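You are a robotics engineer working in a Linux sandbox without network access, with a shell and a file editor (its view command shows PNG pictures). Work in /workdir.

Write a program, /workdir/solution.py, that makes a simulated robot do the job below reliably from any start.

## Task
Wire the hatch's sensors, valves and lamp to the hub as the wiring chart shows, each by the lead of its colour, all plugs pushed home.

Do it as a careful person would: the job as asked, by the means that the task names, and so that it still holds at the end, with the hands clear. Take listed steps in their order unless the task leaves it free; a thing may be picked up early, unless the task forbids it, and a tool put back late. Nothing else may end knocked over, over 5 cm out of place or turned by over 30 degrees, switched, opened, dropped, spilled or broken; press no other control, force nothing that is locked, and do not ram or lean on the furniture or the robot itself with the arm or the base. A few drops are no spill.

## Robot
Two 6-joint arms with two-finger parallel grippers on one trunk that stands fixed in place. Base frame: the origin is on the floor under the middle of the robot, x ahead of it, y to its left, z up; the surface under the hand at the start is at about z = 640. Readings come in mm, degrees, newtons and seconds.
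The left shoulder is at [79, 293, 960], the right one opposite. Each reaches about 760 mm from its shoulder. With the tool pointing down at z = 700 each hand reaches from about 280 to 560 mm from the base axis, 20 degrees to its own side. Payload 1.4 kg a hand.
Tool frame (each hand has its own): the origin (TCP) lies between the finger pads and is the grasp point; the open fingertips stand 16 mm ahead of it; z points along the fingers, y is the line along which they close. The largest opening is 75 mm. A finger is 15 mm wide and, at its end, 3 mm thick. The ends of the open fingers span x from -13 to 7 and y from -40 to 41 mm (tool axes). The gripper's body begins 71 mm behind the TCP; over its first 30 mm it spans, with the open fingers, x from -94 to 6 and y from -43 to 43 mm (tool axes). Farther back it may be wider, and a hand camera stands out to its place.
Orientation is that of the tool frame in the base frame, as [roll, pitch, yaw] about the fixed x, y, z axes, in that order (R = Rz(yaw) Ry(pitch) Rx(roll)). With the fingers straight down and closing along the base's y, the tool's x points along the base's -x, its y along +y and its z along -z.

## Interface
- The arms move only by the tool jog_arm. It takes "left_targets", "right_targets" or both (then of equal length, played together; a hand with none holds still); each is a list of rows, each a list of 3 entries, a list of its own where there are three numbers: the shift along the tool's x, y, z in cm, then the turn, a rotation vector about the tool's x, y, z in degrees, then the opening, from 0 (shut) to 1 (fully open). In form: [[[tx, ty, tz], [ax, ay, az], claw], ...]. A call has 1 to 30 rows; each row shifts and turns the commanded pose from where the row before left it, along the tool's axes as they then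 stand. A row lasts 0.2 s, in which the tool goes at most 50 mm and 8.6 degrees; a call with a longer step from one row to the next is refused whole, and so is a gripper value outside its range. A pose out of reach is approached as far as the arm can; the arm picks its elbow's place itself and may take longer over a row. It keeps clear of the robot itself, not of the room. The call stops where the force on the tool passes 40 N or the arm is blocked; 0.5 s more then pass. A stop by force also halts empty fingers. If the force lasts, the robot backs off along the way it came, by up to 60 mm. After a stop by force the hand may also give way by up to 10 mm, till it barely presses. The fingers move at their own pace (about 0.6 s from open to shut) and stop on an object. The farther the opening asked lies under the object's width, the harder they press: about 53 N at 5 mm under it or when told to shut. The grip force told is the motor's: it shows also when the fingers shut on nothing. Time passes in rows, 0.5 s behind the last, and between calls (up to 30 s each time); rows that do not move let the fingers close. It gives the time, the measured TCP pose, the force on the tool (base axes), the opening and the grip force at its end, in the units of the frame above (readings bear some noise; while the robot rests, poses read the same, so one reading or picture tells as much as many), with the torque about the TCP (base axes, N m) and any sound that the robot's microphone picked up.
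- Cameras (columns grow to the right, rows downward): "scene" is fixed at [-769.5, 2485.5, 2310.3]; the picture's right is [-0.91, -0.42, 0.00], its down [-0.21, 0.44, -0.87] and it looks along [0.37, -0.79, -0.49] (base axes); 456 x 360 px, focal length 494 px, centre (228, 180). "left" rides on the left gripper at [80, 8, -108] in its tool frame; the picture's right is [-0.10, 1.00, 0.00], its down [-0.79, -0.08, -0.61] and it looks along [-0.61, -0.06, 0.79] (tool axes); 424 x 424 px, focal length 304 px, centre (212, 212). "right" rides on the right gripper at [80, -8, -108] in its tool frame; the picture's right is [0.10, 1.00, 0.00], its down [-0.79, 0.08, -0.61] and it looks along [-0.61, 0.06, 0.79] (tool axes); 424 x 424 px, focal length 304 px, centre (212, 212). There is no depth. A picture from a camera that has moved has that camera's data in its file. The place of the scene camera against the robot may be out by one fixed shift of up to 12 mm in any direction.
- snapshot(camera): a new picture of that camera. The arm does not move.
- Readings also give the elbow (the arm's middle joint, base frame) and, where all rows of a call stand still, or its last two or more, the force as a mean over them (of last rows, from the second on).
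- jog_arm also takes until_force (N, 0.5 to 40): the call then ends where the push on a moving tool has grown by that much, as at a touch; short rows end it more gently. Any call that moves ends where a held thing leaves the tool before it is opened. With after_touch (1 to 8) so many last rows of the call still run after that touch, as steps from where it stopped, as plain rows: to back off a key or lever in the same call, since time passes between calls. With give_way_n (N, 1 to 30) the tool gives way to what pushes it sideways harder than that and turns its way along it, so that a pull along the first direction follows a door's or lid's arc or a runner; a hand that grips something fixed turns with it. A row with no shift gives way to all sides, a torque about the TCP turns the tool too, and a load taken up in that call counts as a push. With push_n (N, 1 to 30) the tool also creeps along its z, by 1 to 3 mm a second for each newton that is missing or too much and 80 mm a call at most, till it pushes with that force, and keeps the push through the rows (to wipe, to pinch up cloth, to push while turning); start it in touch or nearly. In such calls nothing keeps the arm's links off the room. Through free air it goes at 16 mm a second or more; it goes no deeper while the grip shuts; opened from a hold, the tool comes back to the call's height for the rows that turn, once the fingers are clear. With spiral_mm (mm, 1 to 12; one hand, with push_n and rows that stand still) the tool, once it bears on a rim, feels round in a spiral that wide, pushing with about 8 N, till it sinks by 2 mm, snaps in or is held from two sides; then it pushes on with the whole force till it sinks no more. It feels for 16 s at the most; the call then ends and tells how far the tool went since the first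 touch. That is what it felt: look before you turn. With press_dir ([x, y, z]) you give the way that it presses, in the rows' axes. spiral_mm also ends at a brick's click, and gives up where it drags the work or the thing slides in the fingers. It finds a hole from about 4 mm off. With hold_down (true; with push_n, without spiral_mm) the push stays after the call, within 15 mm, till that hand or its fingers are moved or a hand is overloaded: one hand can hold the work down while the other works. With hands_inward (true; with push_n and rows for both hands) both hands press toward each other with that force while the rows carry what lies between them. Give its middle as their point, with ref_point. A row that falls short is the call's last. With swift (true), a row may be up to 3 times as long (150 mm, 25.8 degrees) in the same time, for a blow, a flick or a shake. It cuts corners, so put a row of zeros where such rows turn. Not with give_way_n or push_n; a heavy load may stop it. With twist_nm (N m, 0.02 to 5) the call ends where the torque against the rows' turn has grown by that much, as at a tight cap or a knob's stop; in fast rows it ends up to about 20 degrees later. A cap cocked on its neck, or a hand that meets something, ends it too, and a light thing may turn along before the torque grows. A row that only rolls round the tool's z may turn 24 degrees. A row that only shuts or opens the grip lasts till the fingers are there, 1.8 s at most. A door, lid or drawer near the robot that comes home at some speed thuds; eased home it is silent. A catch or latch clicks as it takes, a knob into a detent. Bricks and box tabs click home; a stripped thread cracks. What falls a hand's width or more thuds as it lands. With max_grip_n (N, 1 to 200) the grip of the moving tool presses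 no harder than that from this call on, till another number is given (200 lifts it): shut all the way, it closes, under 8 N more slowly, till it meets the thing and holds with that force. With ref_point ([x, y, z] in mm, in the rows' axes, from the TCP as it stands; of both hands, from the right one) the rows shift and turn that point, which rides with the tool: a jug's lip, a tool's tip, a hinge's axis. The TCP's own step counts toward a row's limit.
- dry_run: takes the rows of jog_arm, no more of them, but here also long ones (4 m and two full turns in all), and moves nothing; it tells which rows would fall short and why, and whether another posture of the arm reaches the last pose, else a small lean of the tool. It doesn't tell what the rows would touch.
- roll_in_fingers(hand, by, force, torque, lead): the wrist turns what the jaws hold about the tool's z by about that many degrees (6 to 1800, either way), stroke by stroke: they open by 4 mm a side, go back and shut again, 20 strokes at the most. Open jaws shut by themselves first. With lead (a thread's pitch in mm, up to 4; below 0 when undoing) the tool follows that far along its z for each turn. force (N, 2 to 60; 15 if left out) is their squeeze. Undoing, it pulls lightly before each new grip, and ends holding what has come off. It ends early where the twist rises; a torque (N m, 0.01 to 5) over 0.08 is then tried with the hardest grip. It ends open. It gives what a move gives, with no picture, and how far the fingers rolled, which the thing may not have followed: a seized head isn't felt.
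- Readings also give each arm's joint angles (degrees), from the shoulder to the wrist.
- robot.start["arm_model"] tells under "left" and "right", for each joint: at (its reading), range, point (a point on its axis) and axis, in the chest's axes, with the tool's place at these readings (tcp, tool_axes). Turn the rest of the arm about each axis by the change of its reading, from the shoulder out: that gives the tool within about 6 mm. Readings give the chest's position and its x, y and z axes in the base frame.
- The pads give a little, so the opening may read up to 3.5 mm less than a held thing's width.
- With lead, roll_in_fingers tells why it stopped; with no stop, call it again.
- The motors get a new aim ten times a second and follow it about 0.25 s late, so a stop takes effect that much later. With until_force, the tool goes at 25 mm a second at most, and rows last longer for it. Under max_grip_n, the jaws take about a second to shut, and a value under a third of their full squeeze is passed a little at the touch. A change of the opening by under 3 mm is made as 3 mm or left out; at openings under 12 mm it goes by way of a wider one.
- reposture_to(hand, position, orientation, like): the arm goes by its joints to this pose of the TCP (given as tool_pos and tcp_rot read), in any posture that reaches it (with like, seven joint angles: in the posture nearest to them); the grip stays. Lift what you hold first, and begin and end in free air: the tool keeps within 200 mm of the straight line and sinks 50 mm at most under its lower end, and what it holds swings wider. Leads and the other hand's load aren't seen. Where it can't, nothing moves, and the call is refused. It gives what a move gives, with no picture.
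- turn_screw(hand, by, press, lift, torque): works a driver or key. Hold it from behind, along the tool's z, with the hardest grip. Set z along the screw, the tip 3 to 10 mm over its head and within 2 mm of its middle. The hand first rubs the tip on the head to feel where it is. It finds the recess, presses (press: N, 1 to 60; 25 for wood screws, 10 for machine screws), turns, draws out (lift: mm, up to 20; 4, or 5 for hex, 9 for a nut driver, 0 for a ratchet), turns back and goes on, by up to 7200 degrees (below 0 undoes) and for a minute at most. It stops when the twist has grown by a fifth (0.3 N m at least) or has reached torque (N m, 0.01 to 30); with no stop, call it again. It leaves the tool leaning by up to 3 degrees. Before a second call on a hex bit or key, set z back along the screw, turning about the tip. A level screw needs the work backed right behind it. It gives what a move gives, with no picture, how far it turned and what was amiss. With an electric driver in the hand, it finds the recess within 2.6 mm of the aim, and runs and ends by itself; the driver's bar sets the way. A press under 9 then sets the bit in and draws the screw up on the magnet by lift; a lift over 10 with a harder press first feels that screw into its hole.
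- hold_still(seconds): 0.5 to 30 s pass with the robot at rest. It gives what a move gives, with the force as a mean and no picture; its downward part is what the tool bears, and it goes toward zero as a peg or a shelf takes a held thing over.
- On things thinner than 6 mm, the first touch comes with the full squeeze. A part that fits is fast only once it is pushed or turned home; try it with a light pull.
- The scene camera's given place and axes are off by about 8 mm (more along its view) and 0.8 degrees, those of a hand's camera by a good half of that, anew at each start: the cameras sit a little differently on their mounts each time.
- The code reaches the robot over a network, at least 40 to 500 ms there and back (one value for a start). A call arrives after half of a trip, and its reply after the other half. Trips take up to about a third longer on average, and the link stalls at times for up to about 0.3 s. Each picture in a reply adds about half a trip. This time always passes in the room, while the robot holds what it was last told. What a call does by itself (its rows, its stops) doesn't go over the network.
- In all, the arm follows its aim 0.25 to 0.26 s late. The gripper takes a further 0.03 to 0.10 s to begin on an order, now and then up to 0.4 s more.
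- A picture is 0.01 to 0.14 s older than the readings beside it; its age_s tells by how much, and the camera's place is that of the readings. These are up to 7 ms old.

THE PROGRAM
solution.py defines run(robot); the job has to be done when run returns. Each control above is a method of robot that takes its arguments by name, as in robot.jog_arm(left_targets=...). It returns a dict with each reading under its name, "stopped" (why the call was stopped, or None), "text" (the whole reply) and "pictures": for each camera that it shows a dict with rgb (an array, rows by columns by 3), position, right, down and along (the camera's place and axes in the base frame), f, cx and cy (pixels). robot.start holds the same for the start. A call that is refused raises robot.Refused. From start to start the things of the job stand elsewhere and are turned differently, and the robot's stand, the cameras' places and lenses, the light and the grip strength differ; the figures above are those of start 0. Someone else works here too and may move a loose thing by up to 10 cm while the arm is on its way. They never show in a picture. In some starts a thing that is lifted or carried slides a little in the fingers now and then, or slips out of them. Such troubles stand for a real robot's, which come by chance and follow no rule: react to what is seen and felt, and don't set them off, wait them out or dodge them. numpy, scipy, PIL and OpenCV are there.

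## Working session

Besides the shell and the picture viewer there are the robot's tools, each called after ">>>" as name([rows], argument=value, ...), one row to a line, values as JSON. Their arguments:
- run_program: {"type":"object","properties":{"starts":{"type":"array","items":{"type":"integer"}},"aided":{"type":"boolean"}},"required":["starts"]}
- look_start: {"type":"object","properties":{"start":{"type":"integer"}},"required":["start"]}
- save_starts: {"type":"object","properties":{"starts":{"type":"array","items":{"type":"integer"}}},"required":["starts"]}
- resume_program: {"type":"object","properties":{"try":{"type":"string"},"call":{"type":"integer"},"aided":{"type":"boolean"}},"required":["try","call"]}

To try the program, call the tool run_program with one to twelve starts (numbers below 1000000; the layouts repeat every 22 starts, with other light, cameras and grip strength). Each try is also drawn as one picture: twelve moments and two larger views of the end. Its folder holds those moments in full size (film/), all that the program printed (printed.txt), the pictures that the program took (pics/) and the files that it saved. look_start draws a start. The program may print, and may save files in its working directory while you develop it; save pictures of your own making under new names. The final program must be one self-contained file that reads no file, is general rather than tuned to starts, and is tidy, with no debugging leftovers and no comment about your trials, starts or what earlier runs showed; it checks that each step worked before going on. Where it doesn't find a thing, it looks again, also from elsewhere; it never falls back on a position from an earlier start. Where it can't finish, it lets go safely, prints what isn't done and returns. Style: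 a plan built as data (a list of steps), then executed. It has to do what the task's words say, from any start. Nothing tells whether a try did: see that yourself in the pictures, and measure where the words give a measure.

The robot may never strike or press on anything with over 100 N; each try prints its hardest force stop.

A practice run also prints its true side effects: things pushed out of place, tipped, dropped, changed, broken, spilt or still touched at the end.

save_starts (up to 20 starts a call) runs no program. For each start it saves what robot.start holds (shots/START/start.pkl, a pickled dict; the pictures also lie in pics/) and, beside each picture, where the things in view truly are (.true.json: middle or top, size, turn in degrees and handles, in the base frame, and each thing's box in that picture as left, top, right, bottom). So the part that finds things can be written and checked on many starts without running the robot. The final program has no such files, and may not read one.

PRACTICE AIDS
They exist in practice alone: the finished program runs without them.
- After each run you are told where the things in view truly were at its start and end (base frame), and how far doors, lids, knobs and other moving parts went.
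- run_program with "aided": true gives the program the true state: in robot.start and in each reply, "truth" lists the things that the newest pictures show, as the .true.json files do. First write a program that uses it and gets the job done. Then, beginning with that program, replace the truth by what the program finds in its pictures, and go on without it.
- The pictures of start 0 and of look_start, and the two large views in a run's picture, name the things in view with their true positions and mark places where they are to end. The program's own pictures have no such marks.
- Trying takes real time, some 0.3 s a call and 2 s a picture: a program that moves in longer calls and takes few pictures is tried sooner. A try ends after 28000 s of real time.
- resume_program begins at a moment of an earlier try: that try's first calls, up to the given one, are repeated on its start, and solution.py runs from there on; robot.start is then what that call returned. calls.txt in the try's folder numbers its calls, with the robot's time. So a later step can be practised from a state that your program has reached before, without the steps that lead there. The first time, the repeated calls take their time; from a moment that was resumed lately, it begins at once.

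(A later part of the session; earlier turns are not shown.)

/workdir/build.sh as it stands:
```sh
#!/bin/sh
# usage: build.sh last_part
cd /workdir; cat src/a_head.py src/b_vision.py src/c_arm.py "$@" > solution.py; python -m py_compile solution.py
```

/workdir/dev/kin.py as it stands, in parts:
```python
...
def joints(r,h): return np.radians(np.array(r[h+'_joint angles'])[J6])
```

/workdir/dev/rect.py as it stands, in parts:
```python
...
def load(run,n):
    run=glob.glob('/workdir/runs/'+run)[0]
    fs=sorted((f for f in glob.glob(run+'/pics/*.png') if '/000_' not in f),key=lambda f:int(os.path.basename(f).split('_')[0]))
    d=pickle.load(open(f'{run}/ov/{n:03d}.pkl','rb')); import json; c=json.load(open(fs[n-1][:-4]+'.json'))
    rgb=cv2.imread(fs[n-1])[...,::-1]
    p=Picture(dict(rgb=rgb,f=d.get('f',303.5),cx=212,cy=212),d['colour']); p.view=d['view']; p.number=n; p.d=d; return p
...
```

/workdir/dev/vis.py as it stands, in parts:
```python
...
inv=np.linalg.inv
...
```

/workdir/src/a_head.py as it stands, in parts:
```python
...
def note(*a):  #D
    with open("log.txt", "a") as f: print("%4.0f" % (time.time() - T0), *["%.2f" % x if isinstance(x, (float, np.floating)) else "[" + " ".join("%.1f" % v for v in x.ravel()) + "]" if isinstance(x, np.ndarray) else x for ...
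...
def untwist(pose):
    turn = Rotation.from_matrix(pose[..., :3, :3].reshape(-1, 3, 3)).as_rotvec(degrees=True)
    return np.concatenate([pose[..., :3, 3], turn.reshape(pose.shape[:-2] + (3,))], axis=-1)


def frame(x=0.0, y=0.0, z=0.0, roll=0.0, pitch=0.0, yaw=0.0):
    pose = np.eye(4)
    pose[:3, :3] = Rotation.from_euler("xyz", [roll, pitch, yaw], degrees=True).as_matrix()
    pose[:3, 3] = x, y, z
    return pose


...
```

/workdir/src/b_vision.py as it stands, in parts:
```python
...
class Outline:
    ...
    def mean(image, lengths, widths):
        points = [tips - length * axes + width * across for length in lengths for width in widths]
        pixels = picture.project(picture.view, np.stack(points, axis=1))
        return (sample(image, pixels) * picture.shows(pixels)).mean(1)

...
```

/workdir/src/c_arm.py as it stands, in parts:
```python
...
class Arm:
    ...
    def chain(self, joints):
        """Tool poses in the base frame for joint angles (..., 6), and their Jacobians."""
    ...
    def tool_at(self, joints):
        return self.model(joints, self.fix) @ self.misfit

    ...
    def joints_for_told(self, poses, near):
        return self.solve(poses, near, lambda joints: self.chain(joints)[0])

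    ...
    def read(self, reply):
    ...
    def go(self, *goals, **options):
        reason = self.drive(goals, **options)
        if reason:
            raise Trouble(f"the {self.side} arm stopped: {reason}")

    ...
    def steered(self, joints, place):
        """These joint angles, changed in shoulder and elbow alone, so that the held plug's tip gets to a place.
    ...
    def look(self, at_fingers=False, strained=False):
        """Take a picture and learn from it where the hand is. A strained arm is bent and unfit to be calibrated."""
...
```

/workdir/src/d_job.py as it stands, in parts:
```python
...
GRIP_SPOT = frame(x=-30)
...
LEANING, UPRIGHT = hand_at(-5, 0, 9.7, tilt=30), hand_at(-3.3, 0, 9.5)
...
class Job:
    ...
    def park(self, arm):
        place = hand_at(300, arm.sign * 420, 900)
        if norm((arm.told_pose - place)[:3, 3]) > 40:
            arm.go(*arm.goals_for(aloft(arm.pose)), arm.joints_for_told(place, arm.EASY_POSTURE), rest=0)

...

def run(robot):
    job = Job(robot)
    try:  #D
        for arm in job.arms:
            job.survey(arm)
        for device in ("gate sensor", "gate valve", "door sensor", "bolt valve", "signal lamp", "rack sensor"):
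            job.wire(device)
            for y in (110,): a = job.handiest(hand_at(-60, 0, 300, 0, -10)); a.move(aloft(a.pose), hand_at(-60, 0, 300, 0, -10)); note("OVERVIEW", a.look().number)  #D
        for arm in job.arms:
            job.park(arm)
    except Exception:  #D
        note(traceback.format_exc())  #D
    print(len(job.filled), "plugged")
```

View /workdir/dev/v.png

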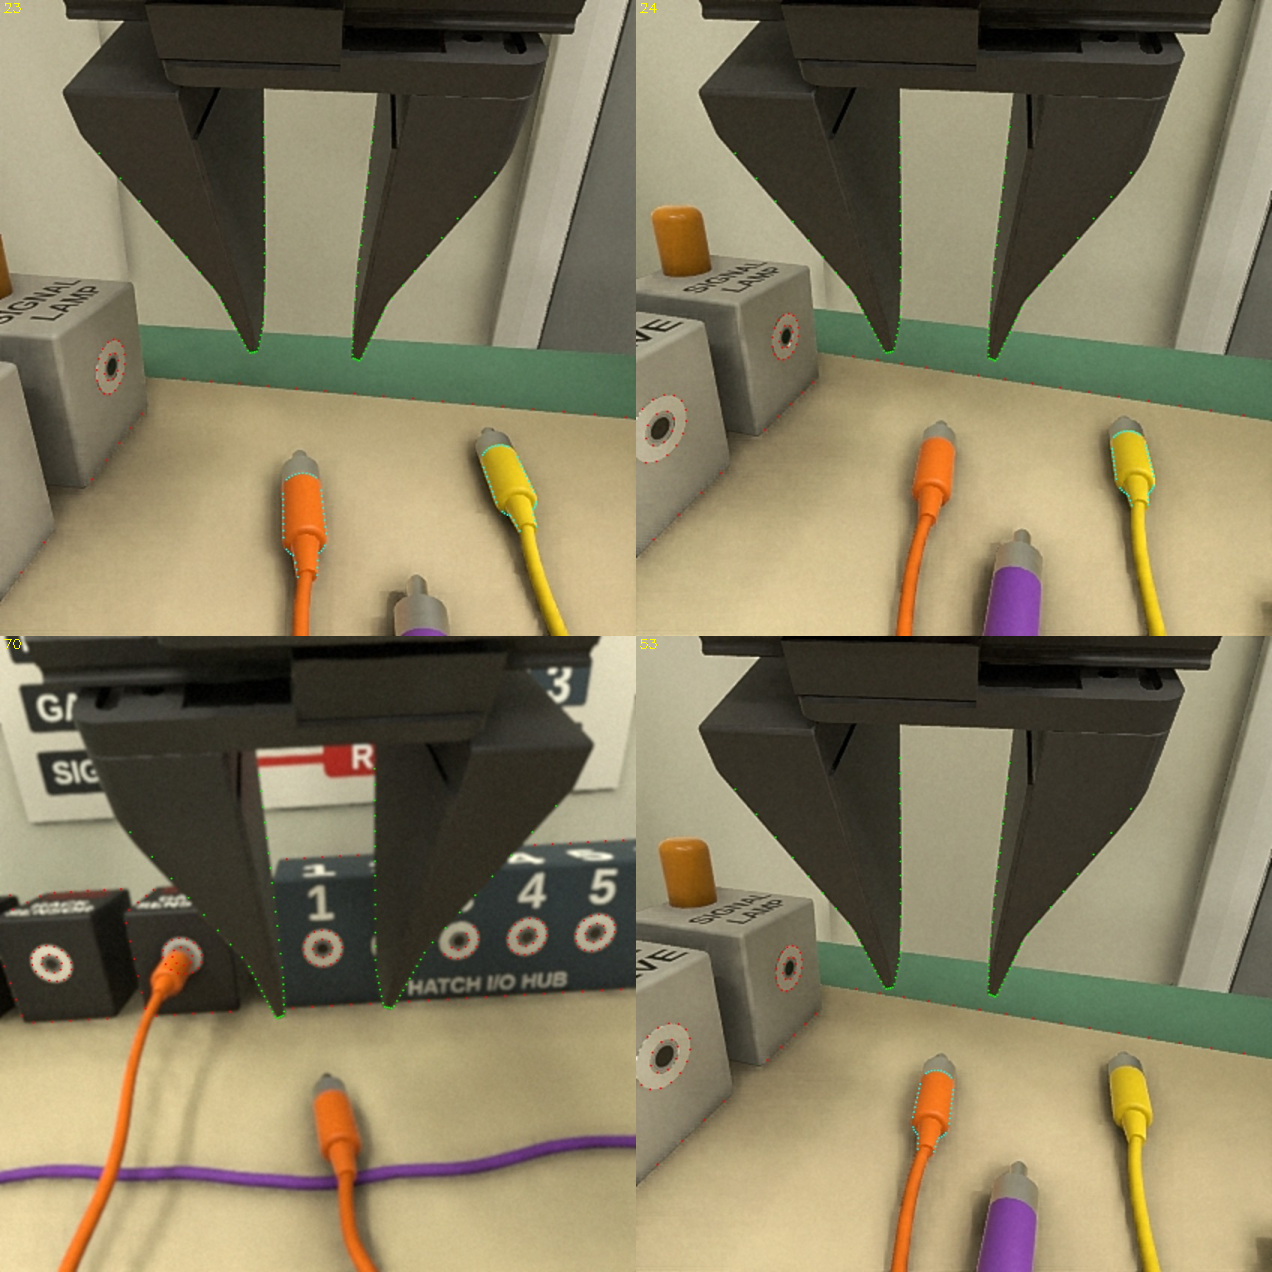

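```bash
cd /workdir && python - <<'E'
s=open('src/d_job.py').read()
i=s.index('def run(robot):')
open('src/d_job.py','w').write(s[:i].rstrip()+"\n")
open('src/e_run.py','w').write("\n\n"+s[i:])
E
cat > src/x_fric.py <<'E'


def run(robot):
    job = Job(robot)
    out = []
    try:
        arm = job.arms[0]
        arm.look(at_fingers=True)
        job.arms[1].look()
        job.park(job.arms[1])
        arm.held = inv(LEANING) @ inv(GRIP_SPOT)
        dice = np.random.default_rng(1)
        for q0 in ([44, 55, 61, 42, 112, 38], [0, 35, 105, 10, 88, 0]):
            q0 = np.array(q0, float)
            arm.go(q0)
            for mode in ("4", "1", "d1", "d2", "d3"):
                for k in range(8):
                    tip = (arm.tool_at(q0) @ arm.held)[:3, 3] + dice.uniform(-4, 4, 3)
                    goal = arm.steered(q0, tip)
                    before = arm.aim.copy(), arm.joints.copy()
                    if mode[0] != "d":
                        arm.go(goal, pace=float(mode))
                    else:
                        A = np.array([0.4, 0.7, 0.8, 1.3, 1.0, 1.0])
                        if mode == "d1": goals = [goal + A * (-1) ** n * a for n, a in enumerate(np.linspace(1, 0.2, 12))]
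                        if mode == "d2": goals = [goal + A * (-1) ** n * a for n, a in enumerate(np.linspace(1, 0.2, 8)) for _ in range(2)]
                        if mode == "d3": goals = [goal + A * (-1) ** n * a for n, a in enumerate(np.linspace(1.6, 0.2, 20))]
                        arm.go(goal, *goals, goal)
                    out.append((q0[0], mode, before[0], before[1], goal, arm.joints.copy(), (arm.tool_at(arm.joints) @ arm.held)[:3, 3] - tip))
    except Exception:
        note(traceback.format_exc())
    pickle.dump(out, open("fric.pkl", "wb"))
E
./build.sh src/d_job.py src/x_fric.py; cat dev/rect.py; cat dev/t3.py
```

```text
import sys,glob
exec(open('/workdir/src/a_head.py').read()+open('/workdir/src/b_vision.py').read())
def load(run,n):
    run=glob.glob('/workdir/runs/'+run)[0]
    fs=sorted((f for f in glob.glob(run+'/pics/*.png') if '/000_' not in f),key=lambda f:int(os.path.basename(f).split('_')[0]))
    d=pickle.load(open(f'{run}/ov/{n:03d}.pkl','rb')); import json; c=json.load(open(fs[n-1][:-4]+'.json'))
    rgb=cv2.imread(fs[n-1])[...,::-1]
    p=Picture(dict(rgb=rgb,f=d.get('f',303.5),cx=212,cy=212),d['colour']); p.view=d['view']; p.number=n; p.d=d; return p
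def rect(p,o,u,v,hu,hv,k):
    a,b=np.meshgrid(np.arange(-hu,hu,1/k),np.arange(-hv,hv,1/k)); P=np.array(o)+a[...,None]*u+b[...,None]*v
    uv=p.project(p.view,P.reshape(-1,3)).reshape(a.shape+(2,))
    return (cv2.remap(p.rgb,np.float32(uv-.5),None,cv2.INTER_CUBIC)*PLATE_COLOUR).clip(0,255).astype(np.uint8)[...,::-1]
def grid(ims,cols,out='/workdir/dev/v.png'):
    ims=list(ims)
    while len(ims)%cols: ims.append(ims[0]*0)
    cv2.imwrite(out,np.vstack([np.hstack(ims[i:i+cols]) for i in range(0,len(ims),cols)]))
import pickle,json,sys,time
exec(open('/workdir/src/a_head.py').read()+open('/workdir/src/b_vision.py').read())
sys.path.insert(0,'/workdir/dev')
from vis import nominal,LX,LY
np.set_printoptions(precision=1,suppress=True,linewidth=200)
M=[];C={c:[] for c in COLOURS};ims=[]
for (s,h),dd in pickle.load(open('dev/pics0.pkl','rb')).items():
        p=Picture.__new__(Picture); p.__dict__=dd; v=p.view
        t=time.time(); out=[]
        for col in COLOURS:
            P=find_plugs(p,col); sc={id(b):a for a,b in DBG}
            for sg in(1,-1):
                T=frame(LX[col],LY[col]+sg*271.8,6.2,yaw=90*sg)
                vis=p.shows(p.project(v,plug_hull(T))).all()
                if vis: C[col].append(sample(p.rgb,p.project(v@T,[[-x,y,0] for x in(24,28,32) for y in(-3,0,3)])[None])[0].mean(0))
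                hit=[q for q in P if norm(middle(q)-middle(T))<10]
                P=[q for q in P if norm(middle(q)-middle(T))>=10]
                if hit:
                    e=untwist(inv(T)@hit[0]); M.append([*e[[0,1,5]],sc[id(hit[0])],*sample(p.rgb,p.project(v@hit[0],[[-11,0,0]])[None])[0,0]])
                    if abs(e[5])>8 or sc[id(hit[0])]<.7: out.append(f'{col}{sg} {e[[0,1,5]]} {sc[id(hit[0])]:.2f} {vis}')
                elif vis:
                    out.append(f'MISS {col}{sg} {rate_plugs(p,col,T[None])}')
                    u=p.project(v,[middle(T)])[0]; a=cv2.getRectSubPix(p.rgb,(48,32),tuple(u))*150; b=cv2.getRectSubPix(p.likeness(col),(48,32),tuple(u))*255
                    ims.append(np.vstack([a[...,::-1],np.dstack([b]*3)]))
            for q in P: out.append(f'FALSE {col} {middle(q)} {sc[id(q)]:.2f}')
        if out: print(s,h,'%.1f'%(time.time()-t),*out)
        dd.clear()
M=np.array(M); np.set_printoptions(precision=2); print(len(M),np.percentile(M,[5,25,50,75,95],axis=0))
for c in C: print(c,np.mean(C[c],0),np.std(C[c],0))
if ims: cv2.imwrite('dev/v.png',cv2.resize(np.hstack(ims[:8]).clip(0,255).astype(np.uint8),None,fx=3,fy=3))
```

>>> run_program(starts=[1,8], aided=true)

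```text
start 1: the program ran to its end; ended at 333 s after 85 calls; force stops 0; side effects: none; picture: runs/008_start1/film.png
truly, at the start (base frame, mm): yellow lead middle [372.0, -66.0, 650.0]; yellow plug middle [381.0, 180.0, 654.0], turned 178.0 degrees; yellow plug middle [362.0, -313.0, 654.0], turned -179.0 degrees; green lead middle [267.0, 8.0, 650.0]; green plug middle [276.0, 254.0, 654.0], turned 179.0 degrees; green plug middle [257.0, -239.0, 654.0], turned 179.0 degrees; orange lead middle [444.0, -69.0, 650.0]; orange plug middle [453.0, 177.0, 654.0], turned 178.0 degrees; orange plug middle [434.0, -316.0, 654.0], turned -179.0 degrees; blue lead middle [339.0, 5.0, 650.0]; blue plug middle [348.0, 251.0, 654.0], turned -178.0 degrees; blue plug middle [329.0, -242.0, 654.0], turned 180.0 degrees; purple lead middle [411.0, 2.0, 650.0]; purple plug middle [420.0, 249.0, 654.0], turned 178.0 degrees; purple plug middle [401.0, -245.0, 654.0], turned -179.0 degrees; red lead middle [300.0, -64.0, 650.0]
truly, at the end (base frame, mm): yellow lead middle [372.0, -66.0, 650.0]; yellow plug middle [381.0, 180.0, 654.0], turned 178.0 degrees; yellow plug middle [362.0, -313.0, 654.0], turned -179.0 degrees; green lead middle [267.0, 8.0, 650.0]; green plug middle [276.0, 254.0, 654.0], turned 179.0 degrees; green plug middle [257.0, -239.0, 654.0], turned 179.0 degrees; orange lead middle [444.0, -69.0, 650.0]; orange plug middle [453.0, 177.0, 654.0], turned 178.0 degrees; orange plug middle [434.0, -316.0, 654.0], turned -179.0 degrees; blue lead middle [339.0, 5.0, 650.0]; blue plug middle [348.0, 251.0, 654.0], turned -178.0 degrees; blue plug middle [329.0, -242.0, 654.0], turned 180.0 degrees; purple lead middle [411.0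, 2.0, 650.0]; purple plug middle [420.0, 249.0, 654.0], turned 178.0 degrees; purple plug middle [401.0, -245.0, 654.0], turned -179.0 degrees; red lead middle [300.0, -64.0, 650.0]

start 8: the program ran to its end; ended at 299 s after 85 calls; force stops 0; side effects: none; picture: runs/008_start8/film.png
truly, at the start (base frame, mm): yellow lead middle [365.0, -51.0, 650.0]; yellow plug middle [365.0, 196.0, 654.0], turned -180.0 degrees; yellow plug middle [364.0, -297.0, 654.0], turned -177.0 degrees; green lead middle [257.0, 20.0, 650.0]; green plug middle [257.0, 266.0, 654.0], turned -179.0 degrees; green plug middle [256.0, -227.0, 654.0], turned -179.0 degrees; orange lead middle [437.0, -51.0, 650.0]; orange plug middle [437.0, 196.0, 654.0], turned -180.0 degrees; orange plug middle [436.0, -298.0, 654.0], turned -177.0 degrees; blue lead middle [329.0, 19.0, 650.0]; blue plug middle [329.0, 266.0, 654.0], turned -176.0 degrees; blue plug middle [328.0, -227.0, 654.0], turned -178.0 degrees; purple lead middle [401.0, 19.0, 650.0]; purple plug middle [401.0, 266.0, 654.0], turned -180.0 degrees; purple plug middle [400.0, -228.0, 654.0], turned -177.0 degrees; red lead middle [293.0, -51.0, 650.0]
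truly, at the end (base frame, mm): yellow lead middle [365.0, -51.0, 650.0]; yellow plug middle [365.0, 196.0, 654.0], turned -180.0 degrees; yellow plug middle [364.0, -297.0, 654.0], turned -177.0 degrees; green lead middle [257.0, 20.0, 650.0]; green plug middle [257.0, 266.0, 654.0], turned -179.0 degrees; green plug middle [256.0, -227.0, 654.0], turned -179.0 degrees; orange lead middle [437.0, -51.0, 650.0]; orange plug middle [437.0, 196.0, 654.0], turned -180.0 degrees; orange plug middle [436.0, -298.0, 654.0], turned -177.0 degrees; blue lead middle [329.0, 19.0, 650.0]; blue plug middle [329.0, 266.0, 654.0], turned -176.0 degrees; blue plug middle [328.0, -227.0, 654.0], turned -178.0 degrees; purple lead middle [401.0, 19.0, 650.0]; purple plug middle [401.0, 266.0, 654.0], turned -180.0 degrees; purple plug middle [400.0, -228.0, 654.0], turned -177.0 degrees; red lead middle [293.0, -51.0, 650.0]
```

```bash
cd /workdir && cat > dev/fric.py <<'E'
import pickle,numpy as np,sys
np.set_printoptions(precision=2,suppress=True,linewidth=200,floatmode='fixed')
for r in sys.argv[1:]:
    D=pickle.load(open(f'runs/{r}/fric.pkl','rb'))
    keys=list(dict.fromkeys((d[0],d[1]) for d in D))
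    for k in keys:
        S=[d for d in D if (d[0],d[1])==k]
        lag=np.array([d[4]-d[5] for d in S]); tip=np.array([d[6] for d in S]); mv=np.array([d[4]-d[2] for d in S])
        print(r,k,'lag mean',lag.mean(0),'sd',lag.std(0),'tip mean',tip.mean(0),'sd',tip.std(0))
        if k[1] in('1',) and k[0]>0:
            for a,b in zip(mv,lag): print('     ',a[:3],b[:3])
E
python dev/fric.py 008_start1 008_start8; tail -3 runs/008_start1/log.txt
```

```text
008_start1 (np.float64(44.0), '4') lag mean [-0.04 -0.11 -0.06 -0.05  0.34  0.26] sd [0.06 0.28 0.33 0.29 0.10 0.04] tip mean [-1.52 -0.57 -1.61] sd [0.98 1.43 2.45]
008_start1 (np.float64(44.0), '1') lag mean [-0.04  0.17 -0.43 -0.07  0.19  0.16] sd [0.08 0.22 0.34 0.17 0.04 0.05] tip mean [-2.21  0.62 -0.89] sd [0.99 1.55 2.06]
      [-0.53  1.08 -1.20] [-0.14  0.23  0.10]
      [ 0.75 -0.85  0.82] [ 0.12 -0.25 -0.04]
      [-0.10  0.71 -0.70] [ 0.03  0.42 -0.74]
      [-0.47 -0.45  0.33] [-0.13  0.00 -0.19]
      [ 0.47 -0.10  0.89] [-0.02  0.19 -0.95]
      [-0.09 -0.56  0.35] [-0.03  0.03 -0.71]
      [-0.05  0.81 -1.39] [-0.06  0.45 -0.44]
      [-0.12 -0.15  0.39] [-0.11  0.29 -0.44]
008_start1 (np.float64(44.0), 'd1') lag mean [-0.19  0.42 -0.88  0.32 -0.32 -0.05] sd [0.08 0.15 0.37 0.19 0.12 0.13] tip mean [-2.04  0.78 -0.16] sd [0.91 1.48 1.42]
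008_start1 (np.float64(44.0), 'd2') lag mean [-0.18  0.35 -0.96  0.27 -0.32  0.06] sd [0.08 0.16 0.31 0.26 0.08 0.11] tip mean [-2.65  1.39 -1.21] sd [0.83 0.86 1.12]
008_start1 (np.float64(44.0), 'd3') lag mean [-0.21  0.36 -0.92  0.27 -0.48 -0.06] sd [0.04 0.15 0.24 0.15 0.04 0.09] tip mean [-2.34  1.44 -0.78] sd [0.88 0.78 1.68]
008_start1 (np.float64(0.0), '4') lag mean [-0.06  0.61 -0.58  0.05 -0.57 -0.28] sd [0.08 0.23 0.16 0.16 0.03 0.05] tip mean [-1.87  1.24  1.81] sd [1.32 0.49 1.74]
008_start1 (np.float64(0.0), '1') lag mean [-0.12  0.59 -0.61  0.10 -0.56 -0.27] sd [0.07 0.23 0.14 0.10 0.02 0.04] tip mean [-1.94  0.67  1.55] sd [0.77 0.59 1.42]
008_start1 (np.float64(0.0), 'd1') lag mean [-0.10  0.64 -0.70  0.27 -0.51 -0.12] sd [0.09 0.08 0.13 0.13 0.06 0.04] tip mean [-1.69  0.72  1.72] sd [0.96 0.64 0.88]
008_start1 (np.float64(0.0), 'd2') lag mean [-0.22  0.55 -0.70  0.29 -0.42 -0.03] sd [0.06 0.13 0.14 0.16 0.07 0.05] tip mean [-1.83 -0.46  1.10] sd [1.03 0.34 1.09]
008_start1 (np.float64(0.0), 'd3') lag mean [-0.22  0.56 -0.55  0.28 -0.52 -0.05] sd [0.07 0.12 0.27 0.09 0.07 0.09] tip mean [-0.82 -0.06  1.86] sd [1.58 0.46 1.11]
008_start8 (np.float64(44.0), '4') lag mean [ 0.08 -0.25  0.41 -0.49  0.39  0.39] sd [0.05 0.23 0.30 0.08 0.03 0.10] tip mean [-0.68  0.14 -1.12] sd [0.81 0.94 2.02]
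008_start8 (np.float64(44.0), '1') lag mean [ 0.01 -0.02  0.03 -0.25  0.28  0.27] sd [0.03 0.27 0.24 0.20 0.06 0.03] tip mean [-1.15  0.06 -0.68] sd [1.02 0.67 2.05]
      [-0.51  1.06 -1.14] [-0.07  0.29 -0.06]
      [ 0.70 -0.79  0.71] [ 0.06 -0.44  0.40]
      [-0.10  0.70 -0.68] [ 0.01  0.24 -0.20]
      [-0.43 -0.47  0.37] [ 0.00 -0.08 -0.23]
      [ 0.45 -0.19  0.93] [ 0.01 -0.22  0.33]
      [-0.08 -0.53  0.33] [ 0.01 -0.35  0.06]
      [-0.07  0.90 -1.45] [0.04 0.19 0.22]
      [-0.10 -0.19  0.43] [ 0.01  0.18 -0.25]
008_start8 (np.float64(44.0), 'd1') lag mean [-0.01  0.12 -0.43  0.21  0.03  0.06] sd [0.04 0.19 0.38 0.20 0.06 0.06] tip mean [-0.85  0.60 -1.06] sd [1.13 0.95 2.15]
008_start8 (np.float64(44.0), 'd2') lag mean [-0.09  0.24 -0.50  0.29 -0.17  0.03] sd [0.06 0.17 0.27 0.22 0.09 0.10] tip mean [-0.81  0.22  0.03] sd [0.68 0.96 1.84]
008_start8 (np.float64(44.0), 'd3') lag mean [-0.09  0.13 -0.32  0.14 -0.20  0.04] sd [0.07 0.19 0.40 0.25 0.07 0.11] tip mean [-0.70  0.37 -0.24] sd [0.92 1.37 2.16]
008_start8 (np.float64(0.0), '4') lag mean [-0.19  0.12 -0.28 -0.01 -0.52 -0.37] sd [0.03 0.23 0.16 0.06 0.04 0.06] tip mean [-1.56 -0.09 -0.69] sd [0.94 0.28 1.64]
008_start8 (np.float64(0.0), '1') lag mean [-0.24  0.11 -0.14 -0.03 -0.54 -0.24] sd [0.06 0.26 0.27 0.06 0.03 0.05] tip mean [-0.70 -0.41  0.05] sd [1.20 0.51 1.35]
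008_start8 (np.float64(0.0), 'd1') lag mean [-0.14  0.25 -0.16  0.12 -0.36 -0.08] sd [0.08 0.09 0.16 0.13 0.04 0.04] tip mean [ 0.18 -0.06  1.39] sd [1.07 0.64 0.72]
008_start8 (np.float64(0.0), 'd2') lag mean [-0.17  0.14 -0.17  0.25 -0.16  0.04] sd [0.08 0.13 0.10 0.16 0.09 0.05] tip mean [ 0.27 -0.95  0.69] sd [0.72 0.69 1.17]
008_start8 (np.float64(0.0), 'd3') lag mean [-0.15  0.17 -0.15  0.19 -0.33  0.07] sd [0.04 0.13 0.21 0.13 0.07 0.05] tip mean [ 0.26 -0.22  0.92] sd [1.20 0.32 1.22]
 325    jog 83 left 30 t 318.80 at [86.8 339.0 132.9 -2.5 -23.3 3.4] q [0.2 33.8 105.4 9.7 88.5 0.0] lag [-1.7 5.2 -1.6 2.5 -5.1 -0.1] F [-0.6 -0.4 1.5] w 74.90 0.20  
 333    jog 84 left 30 t 325.80 at [88.2 340.7 128.1 -2.6 -22.9 3.6] q [-0.0 35.0 104.7 9.7 88.4 -0.0] lag [-2.2 2.8 -3.6 2.7 -3.7 0.5] F [0.8 -0.1 -0.7] w 74.90 0.00  
 341    jog 85 left 30 t 332.80 at [86.8 342.1 124.3 -2.5 -22.4 3.8] q [-0.2 35.5 104.7 9.7 88.5 -0.0] lag [-2.0 5.8 -6.1 2.9 -4.9 0.1] F [1.1 0.3 -0.3] w 74.90 0.10  
```

```bash
cd /workdir && python - <<'E'
import pickle,numpy as np,sys
np.set_printoptions(precision=2,suppress=True,linewidth=200,floatmode='fixed',sign=' ')
A=pickle.load(open(f'runs/008_start1/fric.pkl','rb'));B=pickle.load(open(f'runs/008_start8/fric.pkl','rb'))
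for a,b in zip(A,B):
    if a[1] in('1','d2','d3'): print(a[1],'goal',a[4][:3],'mv',(a[4]-a[2])[:3],'lag',(a[4]-a[5])[:4],'tip',a[6],'| lag',(b[4]-b[5])[:4],'tip',b[6])
E
tail -5 runs/008_start1/calls.txt | cut -c1-600; ls runs/008_start1
```

```text
1 goal [ 43.60  55.26  60.48] mv [-0.53  1.08 -1.20] lag [-0.14  0.23  0.10 -0.07] tip [-0.60 -2.32  2.28] | lag [-0.07  0.29 -0.06 -0.53] tip [-2.43 -0.17  1.28]
1 goal [ 44.35  54.41  61.29] mv [ 0.75 -0.85  0.82] lag [ 0.12 -0.25 -0.04 -0.37] tip [-1.67  2.19 -2.95] | lag [ 0.06 -0.44  0.40 -0.55] tip [-1.16  0.74 -3.03]
1 goal [ 44.24  55.12  60.60] mv [-0.10  0.71 -0.70] lag [ 0.03  0.42 -0.74 -0.22] tip [-3.04  2.28 -0.39] | lag [ 0.01  0.24 -0.20 -0.33] tip [-1.83  0.60  0.39]
1 goal [ 43.77  54.67  60.92] mv [-0.47 -0.45  0.33] lag [-0.13  0.00 -0.19 -0.20] tip [-2.45 -0.15 -1.29] | lag [ 0.00 -0.08 -0.23 -0.30] tip [-2.58  0.97 -2.90]
1 goal [ 44.24  54.57  61.81] mv [ 0.47 -0.10  0.89] lag [-0.02  0.19 -0.95  0.11] tip [-3.66  2.09 -3.23] | lag [ 0.01 -0.22  0.33 -0.08] tip [ 0.22 -0.97 -0.55]
1 goal [ 44.15  54.02  62.16] mv [-0.09 -0.56  0.35] lag [-0.03  0.03 -0.71  0.08] tip [-3.10  1.57 -3.40] | lag [ 0.01 -0.35  0.06  0.00] tip [-0.80 -0.03 -3.27]
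1 goal [ 44.11  54.83  60.78] mv [-0.05  0.81 -1.39] lag [-0.06  0.45 -0.44  0.12] tip [-1.05 -0.38  1.68] | lag [ 0.04  0.19  0.22 -0.18] tip [ 0.35 -0.90  2.64]
1 goal [ 43.99  54.68  61.16] mv [-0.12 -0.15  0.39] lag [-0.11  0.29 -0.44  0.01] tip [-2.09 -0.28  0.14] | lag [ 0.01  0.18 -0.25 -0.02] tip [-0.99  0.26  0.02]
d2 goal [ 43.83  55.34  60.27] mv [-0.14 -0.39  0.52] lag [-0.04  0.19 -0.73  0.06] tip [-2.13  2.31 -1.70] | lag [-0.21  0.09  0.10 -0.22] tip [-0.97 -1.01  1.35]
d2 goal [ 44.15  53.87  62.31] mv [ 0.32 -1.47  2.04] lag [-0.30  0.39 -0.59  0.26] tip [-1.44 -0.48  1.13] | lag [-0.03  0.23 -0.54  0.18] tip [-1.18  0.92 -0.61]
d2 goal [ 43.57  54.86  60.99] mv [-0.59  0.99 -1.32] lag [-0.22  0.08 -0.65 -0.18] tip [-3.84  1.61 -2.57] | lag [-0.02  0.10 -0.68  0.32] tip [-1.15  1.66 -2.31]
d2 goal [ 43.97  54.93  61.57] mv [ 0.40  0.07  0.58] lag [-0.23  0.67 -1.50  0.70] tip [-3.09  1.17 -0.81] | lag [-0.08  0.06 -0.34  0.33] tip [-0.54 -0.38 -0.83]
d2 goal [ 44.10  55.22  60.11] mv [ 0.14  0.29 -1.46] lag [-0.22  0.31 -0.84  0.23] tip [-2.76  0.67 -1.16] | lag [-0.11  0.15 -0.83  0.32] tip [-1.97  1.56 -2.64]
d2 goal [ 44.27  54.98  61.32] mv [ 0.17 -0.24  1.21] lag [-0.07  0.44 -1.00  0.43] tip [-1.46  1.86 -0.48] | lag [-0.08  0.48 -0.46  0.46] tip [ 0.53 -0.55  2.86]
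d2 goal [ 44.10  55.54  60.21] mv [-0.17  0.56 -1.11] lag [-0.18  0.33 -0.99  0.17] tip [-3.16  1.90 -1.70] | lag [-0.08  0.53 -0.74  0.60] tip [-0.32 -0.45  1.80]
d2 goal [ 44.43  54.77  61.53] mv [ 0.33 -0.78  1.32] lag [-0.21  0.41 -1.36  0.53] tip [-3.32  2.06 -2.44] | lag [-0.13  0.30 -0.51  0.29] tip [-0.86 -0.03  0.60]
d3 goal [ 44.13  54.67  61.77] mv [-0.30 -0.10  0.24] lag [-0.26  0.10 -1.15  0.33] tip [-4.01  2.13 -4.23] | lag [ 0.00  0.27 -1.11  0.44] tip [-2.00  2.81 -3.04]
d3 goal [ 43.77  55.21  60.74] mv [-0.36  0.54 -1.03] lag [-0.19  0.34 -0.52  0.03] tip [-1.51  0.68  0.85] | lag [-0.04  0.35 -0.44  0.33] tip [ 0.04  0.10  1.45]
d3 goal [ 43.71  54.89  60.71] mv [-0.06 -0.32 -0.03] lag [-0.25  0.59 -1.31  0.47] tip [-3.01  1.46 -0.57] | lag [-0.09 -0.10 -0.06 -0.20] tip [-1.23  0.72 -1.43]
d3 goal [ 44.06  55.20  61.13] mv [ 0.35  0.31  0.41] lag [-0.24  0.42 -0.74  0.35] tip [-1.30  0.20  0.80] | lag [-0.08 -0.08 -0.20  0.04] tip [-0.90  0.63 -1.73]
d3 goal [ 43.89  55.99  59.65] mv [-0.17  0.79 -1.47] lag [-0.21  0.57 -0.98  0.41] tip [-1.51  0.95  0.99] | lag [-0.20  0.39 -0.67  0.55] tip [-0.84 -0.83  0.96]
d3 goal [ 44.40  54.40  61.63] mv [ 0.50 -1.58  1.98] lag [-0.22  0.30 -0.71  0.07] tip [-2.36  1.24 -0.41] | lag [-0.11 -0.08 -0.08 -0.10] tip [-0.80  0.63 -1.05]
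d3 goal [ 44.13  55.61  60.13] mv [-0.26  1.21 -1.50] lag [-0.18  0.29 -0.99  0.15] tip [-2.97  2.41 -1.86] | lag [-0.02  0.04 -0.28 -0.05] tip [-1.15  1.13 -1.32]
d3 goal [ 43.94  54.86  61.30] mv [-0.20 -0.75  1.18] lag [-0.12  0.27 -0.98  0.32] tip [-2.09  2.49 -1.81] | lag [-0.16  0.23  0.26  0.12] tip [ 1.32 -2.24  4.19]
1 goal [ -0.28  35.33 104.82] mv [-0.57 -0.20  0.05] lag [-0.22  0.67 -0.70  0.19] tip [-1.88 -0.10  1.87] | lag [-0.31  0.13 -0.25 -0.11] tip [-1.76 -0.88 -0.68]
1 goal [ -0.01  35.81 104.31] mv [ 0.28  0.48 -0.51] lag [-0.03  0.85 -0.65  0.13] tip [-1.26  1.44  3.41] | lag [-0.27  0.50 -0.30 -0.07] tip [-0.79 -0.65  2.28]
1 goal [   0.13   35.79  104.10] mv [ 0.14 -0.02 -0.21] lag [-0.07  0.83 -0.74  0.21] tip [-1.57  1.09  2.94] | lag [-0.19  0.29 -0.18  0.01] tip [-0.33  0.07  1.35]
1 goal [   0.39   35.00  104.62] mv [ 0.27 -0.79  0.52] lag [-0.09  0.22 -0.32  0.04] tip [-1.43  1.09  0.03] | lag [-0.19 -0.31  0.35 -0.09] tip [ 1.05  0.15 -0.88]
1 goal [   0.09   35.07  105.32] mv [-0.31  0.07  0.70] lag [-0.07  0.56 -0.51  0.15] tip [-1.10  1.07  1.89] | lag [-0.33  0.18 -0.57  0.07] tip [-3.00 -1.11 -1.59]
1 goal [   0.13   34.65  104.78] mv [ 0.04 -0.43 -0.54] lag [-0.13  0.45 -0.71  0.10] tip [-3.12  0.65 -0.06] | lag [-0.17  0.02 -0.13 -0.02] tip [-0.92  0.24 -0.73]
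1 goal [ -0.18  35.11 104.80] mv [-0.32  0.46  0.01] lag [-0.24  0.83 -0.74  0.12] tip [-1.92 -0.36  2.77] | lag [-0.30  0.34 -0.21 -0.00] tip [-0.43 -0.94  1.55]
1 goal [   0.09   34.13  105.63] mv [ 0.28 -0.98  0.83] lag [-0.14  0.32 -0.53 -0.12] tip [-3.26  0.51 -0.46] | lag [-0.20 -0.23  0.18  0.02] tip [ 0.62 -0.12 -0.91]
d2 goal [ -0.27  35.58 104.87] mv [ 0.03  0.65 -0.03] lag [-0.32  0.64 -0.58  0.28] tip [-0.64 -0.84  2.42] | lag [-0.16  0.03 -0.09  0.20] tip [ 0.29 -0.83  0.15]
d2 goal [   0.12   34.97  105.08] mv [ 0.39 -0.61  0.21] lag [-0.16  0.49 -0.83  0.20] tip [-3.40 -0.16 -0.15] | lag [-0.06  0.25 -0.16  0.26] tip [ 0.72  0.15  1.69]
d2 goal [   0.25   34.50  105.67] mv [ 0.13 -0.47  0.59] lag [-0.11  0.49 -0.76  0.24] tip [-2.69  0.18  0.30] | lag [-0.24 -0.07 -0.25  0.48] tip [ 0.08 -1.28 -1.01]
d2 goal [ -0.30  34.74 105.24] mv [-0.55  0.23 -0.43] lag [-0.19  0.46 -0.64  0.54] tip [-0.56 -0.24  1.13] | lag [-0.25  0.05 -0.16  0.38] tip [ 0.67 -1.98  0.37]
d2 goal [ -0.21  35.24 104.47] mv [ 0.09  0.50 -0.77] lag [-0.23  0.35 -0.73  0.29] tip [-2.69 -0.64 -0.59] | lag [-0.24  0.27 -0.24  0.39] tip [ 0.83 -1.49  1.78]
d2 goal [ -0.30  35.17 105.15] mv [-0.09 -0.07  0.68] lag [-0.22  0.55 -0.46  0.13] tip [-0.83 -0.76  2.04] | lag [-0.02  0.06 -0.11  0.26] tip [ 0.50  0.08  0.41]
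d2 goal [ -0.49  34.52 105.68] mv [-0.20 -0.65  0.54] lag [-0.31  0.59 -0.68  0.10] tip [-2.44 -0.76  1.15] | lag [-0.17  0.15 -0.35  0.10] tip [-1.52 -1.23 -0.55]
d2 goal [ -0.01  35.12 104.63] mv [ 0.48  0.61 -1.05] lag [-0.22  0.83 -0.93  0.56] tip [-1.38 -0.50  2.47] | lag [-0.24  0.35 -0.03 -0.06] tip [ 0.63 -1.02  2.65]
d3 goal [   0.28   34.23  105.90] mv [ 0.30 -0.89  1.27] lag [-0.31  0.63 -0.79  0.50] tip [-1.31 -0.43  1.50] | lag [-0.20  0.44 -0.50  0.47] tip [-0.14 -0.88  1.81]
d3 goal [   0.34   34.38  105.22] mv [ 0.06  0.15 -0.68] lag [-0.30  0.54 -0.54  0.21] tip [-1.09 -0.61  1.64] | lag [-0.17  0.13 -0.44  0.23] tip [-1.64 -0.20 -1.02]
d3 goal [ -0.03  35.18 105.31] mv [-0.38  0.79  0.08] lag [-0.25  0.53 -0.46  0.21] tip [-0.52 -0.36  1.99] | lag [-0.15  0.14 -0.05  0.07] tip [ 0.38 -0.01  1.01]
d3 goal [   0.24   35.77  104.40] mv [ 0.27  0.59 -0.91] lag [-0.10  0.68 -1.09  0.28] tip [-4.24  0.67  0.16] | lag [-0.11  0.15 -0.29  0.10] tip [-1.09 -0.23 -0.24]
d3 goal [   0.30   34.98  105.54] mv [ 0.06 -0.79  1.14] lag [-0.18  0.71 -0.43  0.24] tip [ 0.36  0.35  3.52] | lag [-0.23  0.08  0.04  0.16] tip [ 1.20 -0.56  1.20]
d3 goal [   0.05   34.35  105.26] mv [-0.25 -0.63 -0.27] lag [-0.17  0.52 -0.16  0.25] tip [ 1.67  0.45  3.49] | lag [-0.10  0.01  0.07  0.15] tip [ 1.13  0.09  0.76]
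d3 goal [ -0.26  35.24 104.36] mv [-0.32  0.89 -0.91] lag [-0.22  0.28 -0.36  0.27] tip [-0.39 -0.50  0.74] | lag [-0.12  0.30  0.03  0.29] tip [ 2.29  0.12  3.33]
d3 goal [ -0.41  36.10 104.07] mv [-0.15  0.86 -0.29] lag [-0.20  0.58 -0.61  0.29] tip [-1.05 -0.06  1.81] | lag [-0.15  0.12 -0.10  0.05] tip [-0.07 -0.05  0.52]
81 304.9 s jog_arm
82 311.9 s jog_arm
83 318.8 s jog_arm
84 325.8 s jog_arm
85 332.8 s jog_arm
calls.txt
film
film.png
fric.pkl
log.txt
ov
pics
printed.txt
solution.py
```

```bash
cd /workdir && cat > src/x_fric.py <<'E'


def run(robot):
    job = Job(robot)
    out = []
    try:
        arm = job.arms[0]
        arm.look(at_fingers=True)
        job.arms[1].look()
        job.park(job.arms[1])
        arm.held = np.eye(4)
        q0 = np.array([44, 50, 70, 42, 112, 38], float)
        arm.go(q0)
        P0 = arm.chain(q0)[0]
        def rec(mode):
            out.append((mode, untwist(arm.chain(arm.aim)[0])[:3] - P0[:3, 3], arm.told_pose[:3, 3] - P0[:3, 3], arm.aim - q0, arm.joints - q0, arm.force))
        def to(d, **k):
            arm.go(arm.joints_for_told(frame(*d) @ P0, q0), **k)
        for k in range(6):
            arm.go(q0); rec("still")
        for k in range(1, 21):
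            to([0.7 * k, 0, 0]); rec("creep")
        for k in range(6):
            arm.go(q0, arm.joints_for_told(frame(14) @ P0, q0), pace=2); rec("trip2")
        for k in range(6):
            arm.go(q0, arm.joints_for_told(frame(14) @ P0, q0), pace=2, rest=8); rec("trip2r8")
        for k in range(6):
            arm.go(q0, arm.joints_for_told(frame(14) @ P0, q0), pace=2, rest=0); rec("trip2r0")
        for k in range(4):
            arm.read(robot.hold_still(seconds=2)); rec("hold")
    except Exception:
        note(traceback.format_exc())
    pickle.dump(out, open("fric.pkl", "wb"))
E
./build.sh src/d_job.py src/x_fric.py
```

```text
(no output)
```

>>> run_program(starts=[1], aided=true)

```text
start 1: the program ran to its end; ended at 141 s after 52 calls; force stops 0; side effects: none; picture: runs/009_start1/film.png
truly, at the start (base frame, mm): yellow lead middle [372.0, -66.0, 650.0]; yellow plug middle [381.0, 180.0, 654.0], turned 178.0 degrees; yellow plug middle [362.0, -313.0, 654.0], turned -179.0 degrees; green lead middle [267.0, 8.0, 650.0]; green plug middle [276.0, 254.0, 654.0], turned 179.0 degrees; green plug middle [257.0, -239.0, 654.0], turned 179.0 degrees; orange lead middle [444.0, -69.0, 650.0]; orange plug middle [453.0, 177.0, 654.0], turned 178.0 degrees; orange plug middle [434.0, -316.0, 654.0], turned -179.0 degrees; blue lead middle [339.0, 5.0, 650.0]; blue plug middle [348.0, 251.0, 654.0], turned -178.0 degrees; blue plug middle [329.0, -242.0, 654.0], turned 180.0 degrees; purple lead middle [411.0, 2.0, 650.0]; purple plug middle [420.0, 249.0, 654.0], turned 178.0 degrees; purple plug middle [401.0, -245.0, 654.0], turned -179.0 degrees; red lead middle [300.0, -64.0, 650.0]
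truly, at the end (base frame, mm): yellow lead middle [372.0, -66.0, 650.0]; yellow plug middle [381.0, 180.0, 654.0], turned 178.0 degrees; yellow plug middle [362.0, -313.0, 654.0], turned -179.0 degrees; green lead middle [267.0, 8.0, 650.0]; green plug middle [276.0, 254.0, 654.0], turned 179.0 degrees; green plug middle [257.0, -239.0, 654.0], turned 179.0 degrees; orange lead middle [444.0, -69.0, 650.0]; orange plug middle [453.0, 177.0, 654.0], turned 178.0 degrees; orange plug middle [434.0, -316.0, 654.0], turned -179.0 degrees; blue lead middle [339.0, 5.0, 650.0]; blue plug middle [348.0, 251.0, 654.0], turned -178.0 degrees; blue plug middle [329.0, -242.0, 654.0], turned 180.0 degrees; purple lead middle [411.0, 2.0, 650.0]; purple plug middle [420.0, 249.0, 654.0], turned 178.0 degrees; purple plug middle [401.0, -245.0, 654.0], turned -179.0 degrees; red lead middle [300.0, -64.0, 650.0]
```

```bash
cd /workdir && python - <<'E'
import pickle,numpy as np,sys
np.set_printoptions(precision=2,suppress=True,linewidth=200,floatmode='fixed',sign=' ')
for a in pickle.load(open(f'runs/009_start1/fric.pkl','rb')): print(a[0],'%.1f'%a[1][0],'err',a[2]-a[1],'aim',a[3][:3],'q',a[4][:4])
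E
```

```text
still 0.0 err [-3.70  0.50 -2.09] aim [ 0.00  0.00  0.00] q [ 0.12 -0.28  0.90 -0.28]
still 0.0 err [-3.60  0.40 -2.09] aim [ 0.00  0.00  0.00] q [ 0.15 -0.32  0.99 -0.41]
still 0.0 err [-3.50  0.40 -2.09] aim [ 0.00  0.00  0.00] q [ 0.14 -0.30  0.96 -0.40]
still 0.0 err [-3.50  0.30 -2.09] aim [ 0.00  0.00  0.00] q [ 0.15 -0.29  0.93 -0.38]
still 0.0 err [-3.40  0.30 -2.09] aim [ 0.00  0.00  0.00] q [ 0.14 -0.27  0.90 -0.37]
still 0.0 err [-3.40  0.30 -2.19] aim [ 0.00  0.00  0.00] q [ 0.14 -0.26  0.91 -0.39]
creep 0.7 err [-2.80 -0.10 -0.89] aim [-0.06  0.12 -0.22] q [ 0.07 -0.30  0.71 -0.41]
creep 1.4 err [-1.50 -1.30 -0.49] aim [-0.11  0.24 -0.44] q [ 0.00 -0.03  0.16 -0.42]
creep 2.1 err [-0.50 -2.00  0.81] aim [-0.17  0.36 -0.66] q [-0.08  0.06 -0.27 -0.34]
creep 2.8 err [-1.10 -2.10  0.81] aim [-0.23  0.48 -0.88] q [-0.05  0.02 -0.18 -0.47]
creep 3.5 err [-1.10 -2.00  1.71] aim [-0.28  0.61 -1.11] q [-0.12  0.06 -0.46 -0.25]
creep 4.2 err [-1.30 -1.50  1.71] aim [-0.34  0.73 -1.33] q [-0.20  0.08 -0.50 -0.22]
creep 4.9 err [-0.80 -1.80  2.41] aim [-0.40  0.85 -1.55] q [-0.27  0.30 -1.05  0.09]
creep 5.6 err [-1.40 -1.80  2.41] aim [-0.45  0.98 -1.78] q [-0.28  0.32 -1.09  0.10]
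creep 6.3 err [-0.90 -1.90  2.11] aim [-0.51  1.10 -2.01] q [-0.36  0.62 -1.58  0.34]
creep 7.0 err [-1.40 -2.10  1.91] aim [-0.57  1.23 -2.24] q [-0.36  0.68 -1.64  0.30]
creep 7.7 err [-0.60 -2.30  1.71] aim [-0.62  1.35 -2.47] q [-0.46  1.03 -2.23  0.54]
creep 8.4 err [-0.90 -2.00  2.31] aim [-0.68  1.48 -2.70] q [-0.49  0.95 -2.21  0.54]
creep 9.1 err [-1.30 -2.10  1.91] aim [-0.73  1.61 -2.93] q [-0.53  1.13 -2.47  0.69]
creep 9.8 err [ 0.10 -2.10  2.81] aim [-0.79  1.73 -3.17] q [-0.68  1.25 -2.85  0.70]
creep 10.5 err [-0.10 -1.40  2.41] aim [-0.84  1.86 -3.40] q [-0.79  1.34 -2.94  0.78]
creep 11.2 err [-0.30 -1.90  2.31] aim [-0.90  1.99 -3.64] q [-0.77  1.46 -3.11  0.76]
creep 11.9 err [-0.20 -2.50  2.41] aim [-0.96  2.12 -3.87] q [-0.78  1.71 -3.60  0.99]
creep 12.6 err [-0.80 -2.50  2.41] aim [-1.01  2.25 -4.11] q [-0.79  1.73 -3.64  1.00]
creep 13.3 err [-0.80 -1.30  2.51] aim [-1.07  2.38 -4.35] q [-0.97  1.58 -3.37  0.80]
creep 14.0 err [-0.70 -1.90  2.31] aim [-1.12  2.51 -4.59] q [-0.95  1.96 -4.03  1.19]
trip2 14.0 err [-0.00 -2.10  2.61] aim [-1.12  2.51 -4.59] q [-0.99  2.10 -4.38  1.37]
trip2 14.0 err [-0.60 -1.90  2.11] aim [-1.12  2.51 -4.59] q [-0.96  1.99 -4.05  1.17]
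trip2 14.0 err [ 0.20 -2.50  2.21] aim [-1.12  2.51 -4.59] q [-0.97  2.25 -4.55  1.40]
trip2 14.0 err [-0.20 -1.00  2.51] aim [-1.12  2.51 -4.59] q [-1.06  1.86 -3.91  1.11]
trip2 14.0 err [ 0.20 -2.40  2.51] aim [-1.12  2.51 -4.59] q [-0.98  2.21 -4.54  1.44]
trip2 14.0 err [-0.00 -1.80  2.31] aim [-1.12  2.51 -4.59] q [-0.99  1.99 -4.07  1.09]
trip2r8 14.0 err [-0.00 -2.60  1.81] aim [-1.12  2.51 -4.59] q [-0.95  2.23 -4.41  1.26]
trip2r8 14.0 err [-0.30 -2.30  2.61] aim [-1.12  2.51 -4.59] q [-0.95  2.06 -4.29  1.30]
trip2r8 14.0 err [ 0.90 -1.80  3.01] aim [-1.12  2.51 -4.59] q [-1.08  2.19 -4.62  1.50]
trip2r8 14.0 err [-0.60 -1.60  2.11] aim [-1.12  2.51 -4.59] q [-0.99  1.90 -3.88  1.04]
trip2r8 14.0 err [ 0.20 -2.30  2.01] aim [-1.12  2.51 -4.59] q [-0.99  2.19 -4.40  1.26]
trip2r8 14.0 err [ 0.40 -2.90  1.81] aim [-1.12  2.51 -4.59] q [-0.93  2.43 -4.80  1.51]
trip2r0 14.0 err [ 0.20 -1.70  2.01] aim [-1.12  2.51 -4.59] q [-1.02  2.03 -4.07  1.04]
trip2r0 14.0 err [ 0.30 -3.00  2.31] aim [-1.12  2.51 -4.59] q [-0.92  2.25 -4.55  1.30]
trip2r0 14.0 err [-0.10 -2.50  2.31] aim [-1.12  2.51 -4.59] q [-0.93  2.08 -4.23  1.15]
trip2r0 14.0 err [ 0.40 -1.70  2.41] aim [-1.12  2.51 -4.59] q [-1.03  2.04 -4.18  1.14]
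trip2r0 14.0 err [-0.50 -1.30  2.31] aim [-1.12  2.51 -4.59] q [-0.99  1.80 -3.72  0.93]
trip2r0 14.0 err [-0.50 -1.60  2.71] aim [-1.12  2.51 -4.59] q [-0.97  1.80 -3.82  0.99]
hold 14.0 err [-0.20 -1.60  2.61] aim [-1.12  2.51 -4.59] q [-0.99  2.02 -4.22  1.32]
hold 14.0 err [-0.10 -1.60  2.61] aim [-1.12  2.51 -4.59] q [-0.98  1.96 -4.08  1.17]
hold 14.0 err [-0.00 -1.60  2.51] aim [-1.12  2.51 -4.59] q [-0.99  1.98 -4.10  1.16]
hold 14.0 err [-0.00 -1.60  2.41] aim [-1.12  2.51 -4.59] q [-1.01  2.07 -4.26  1.31]
```

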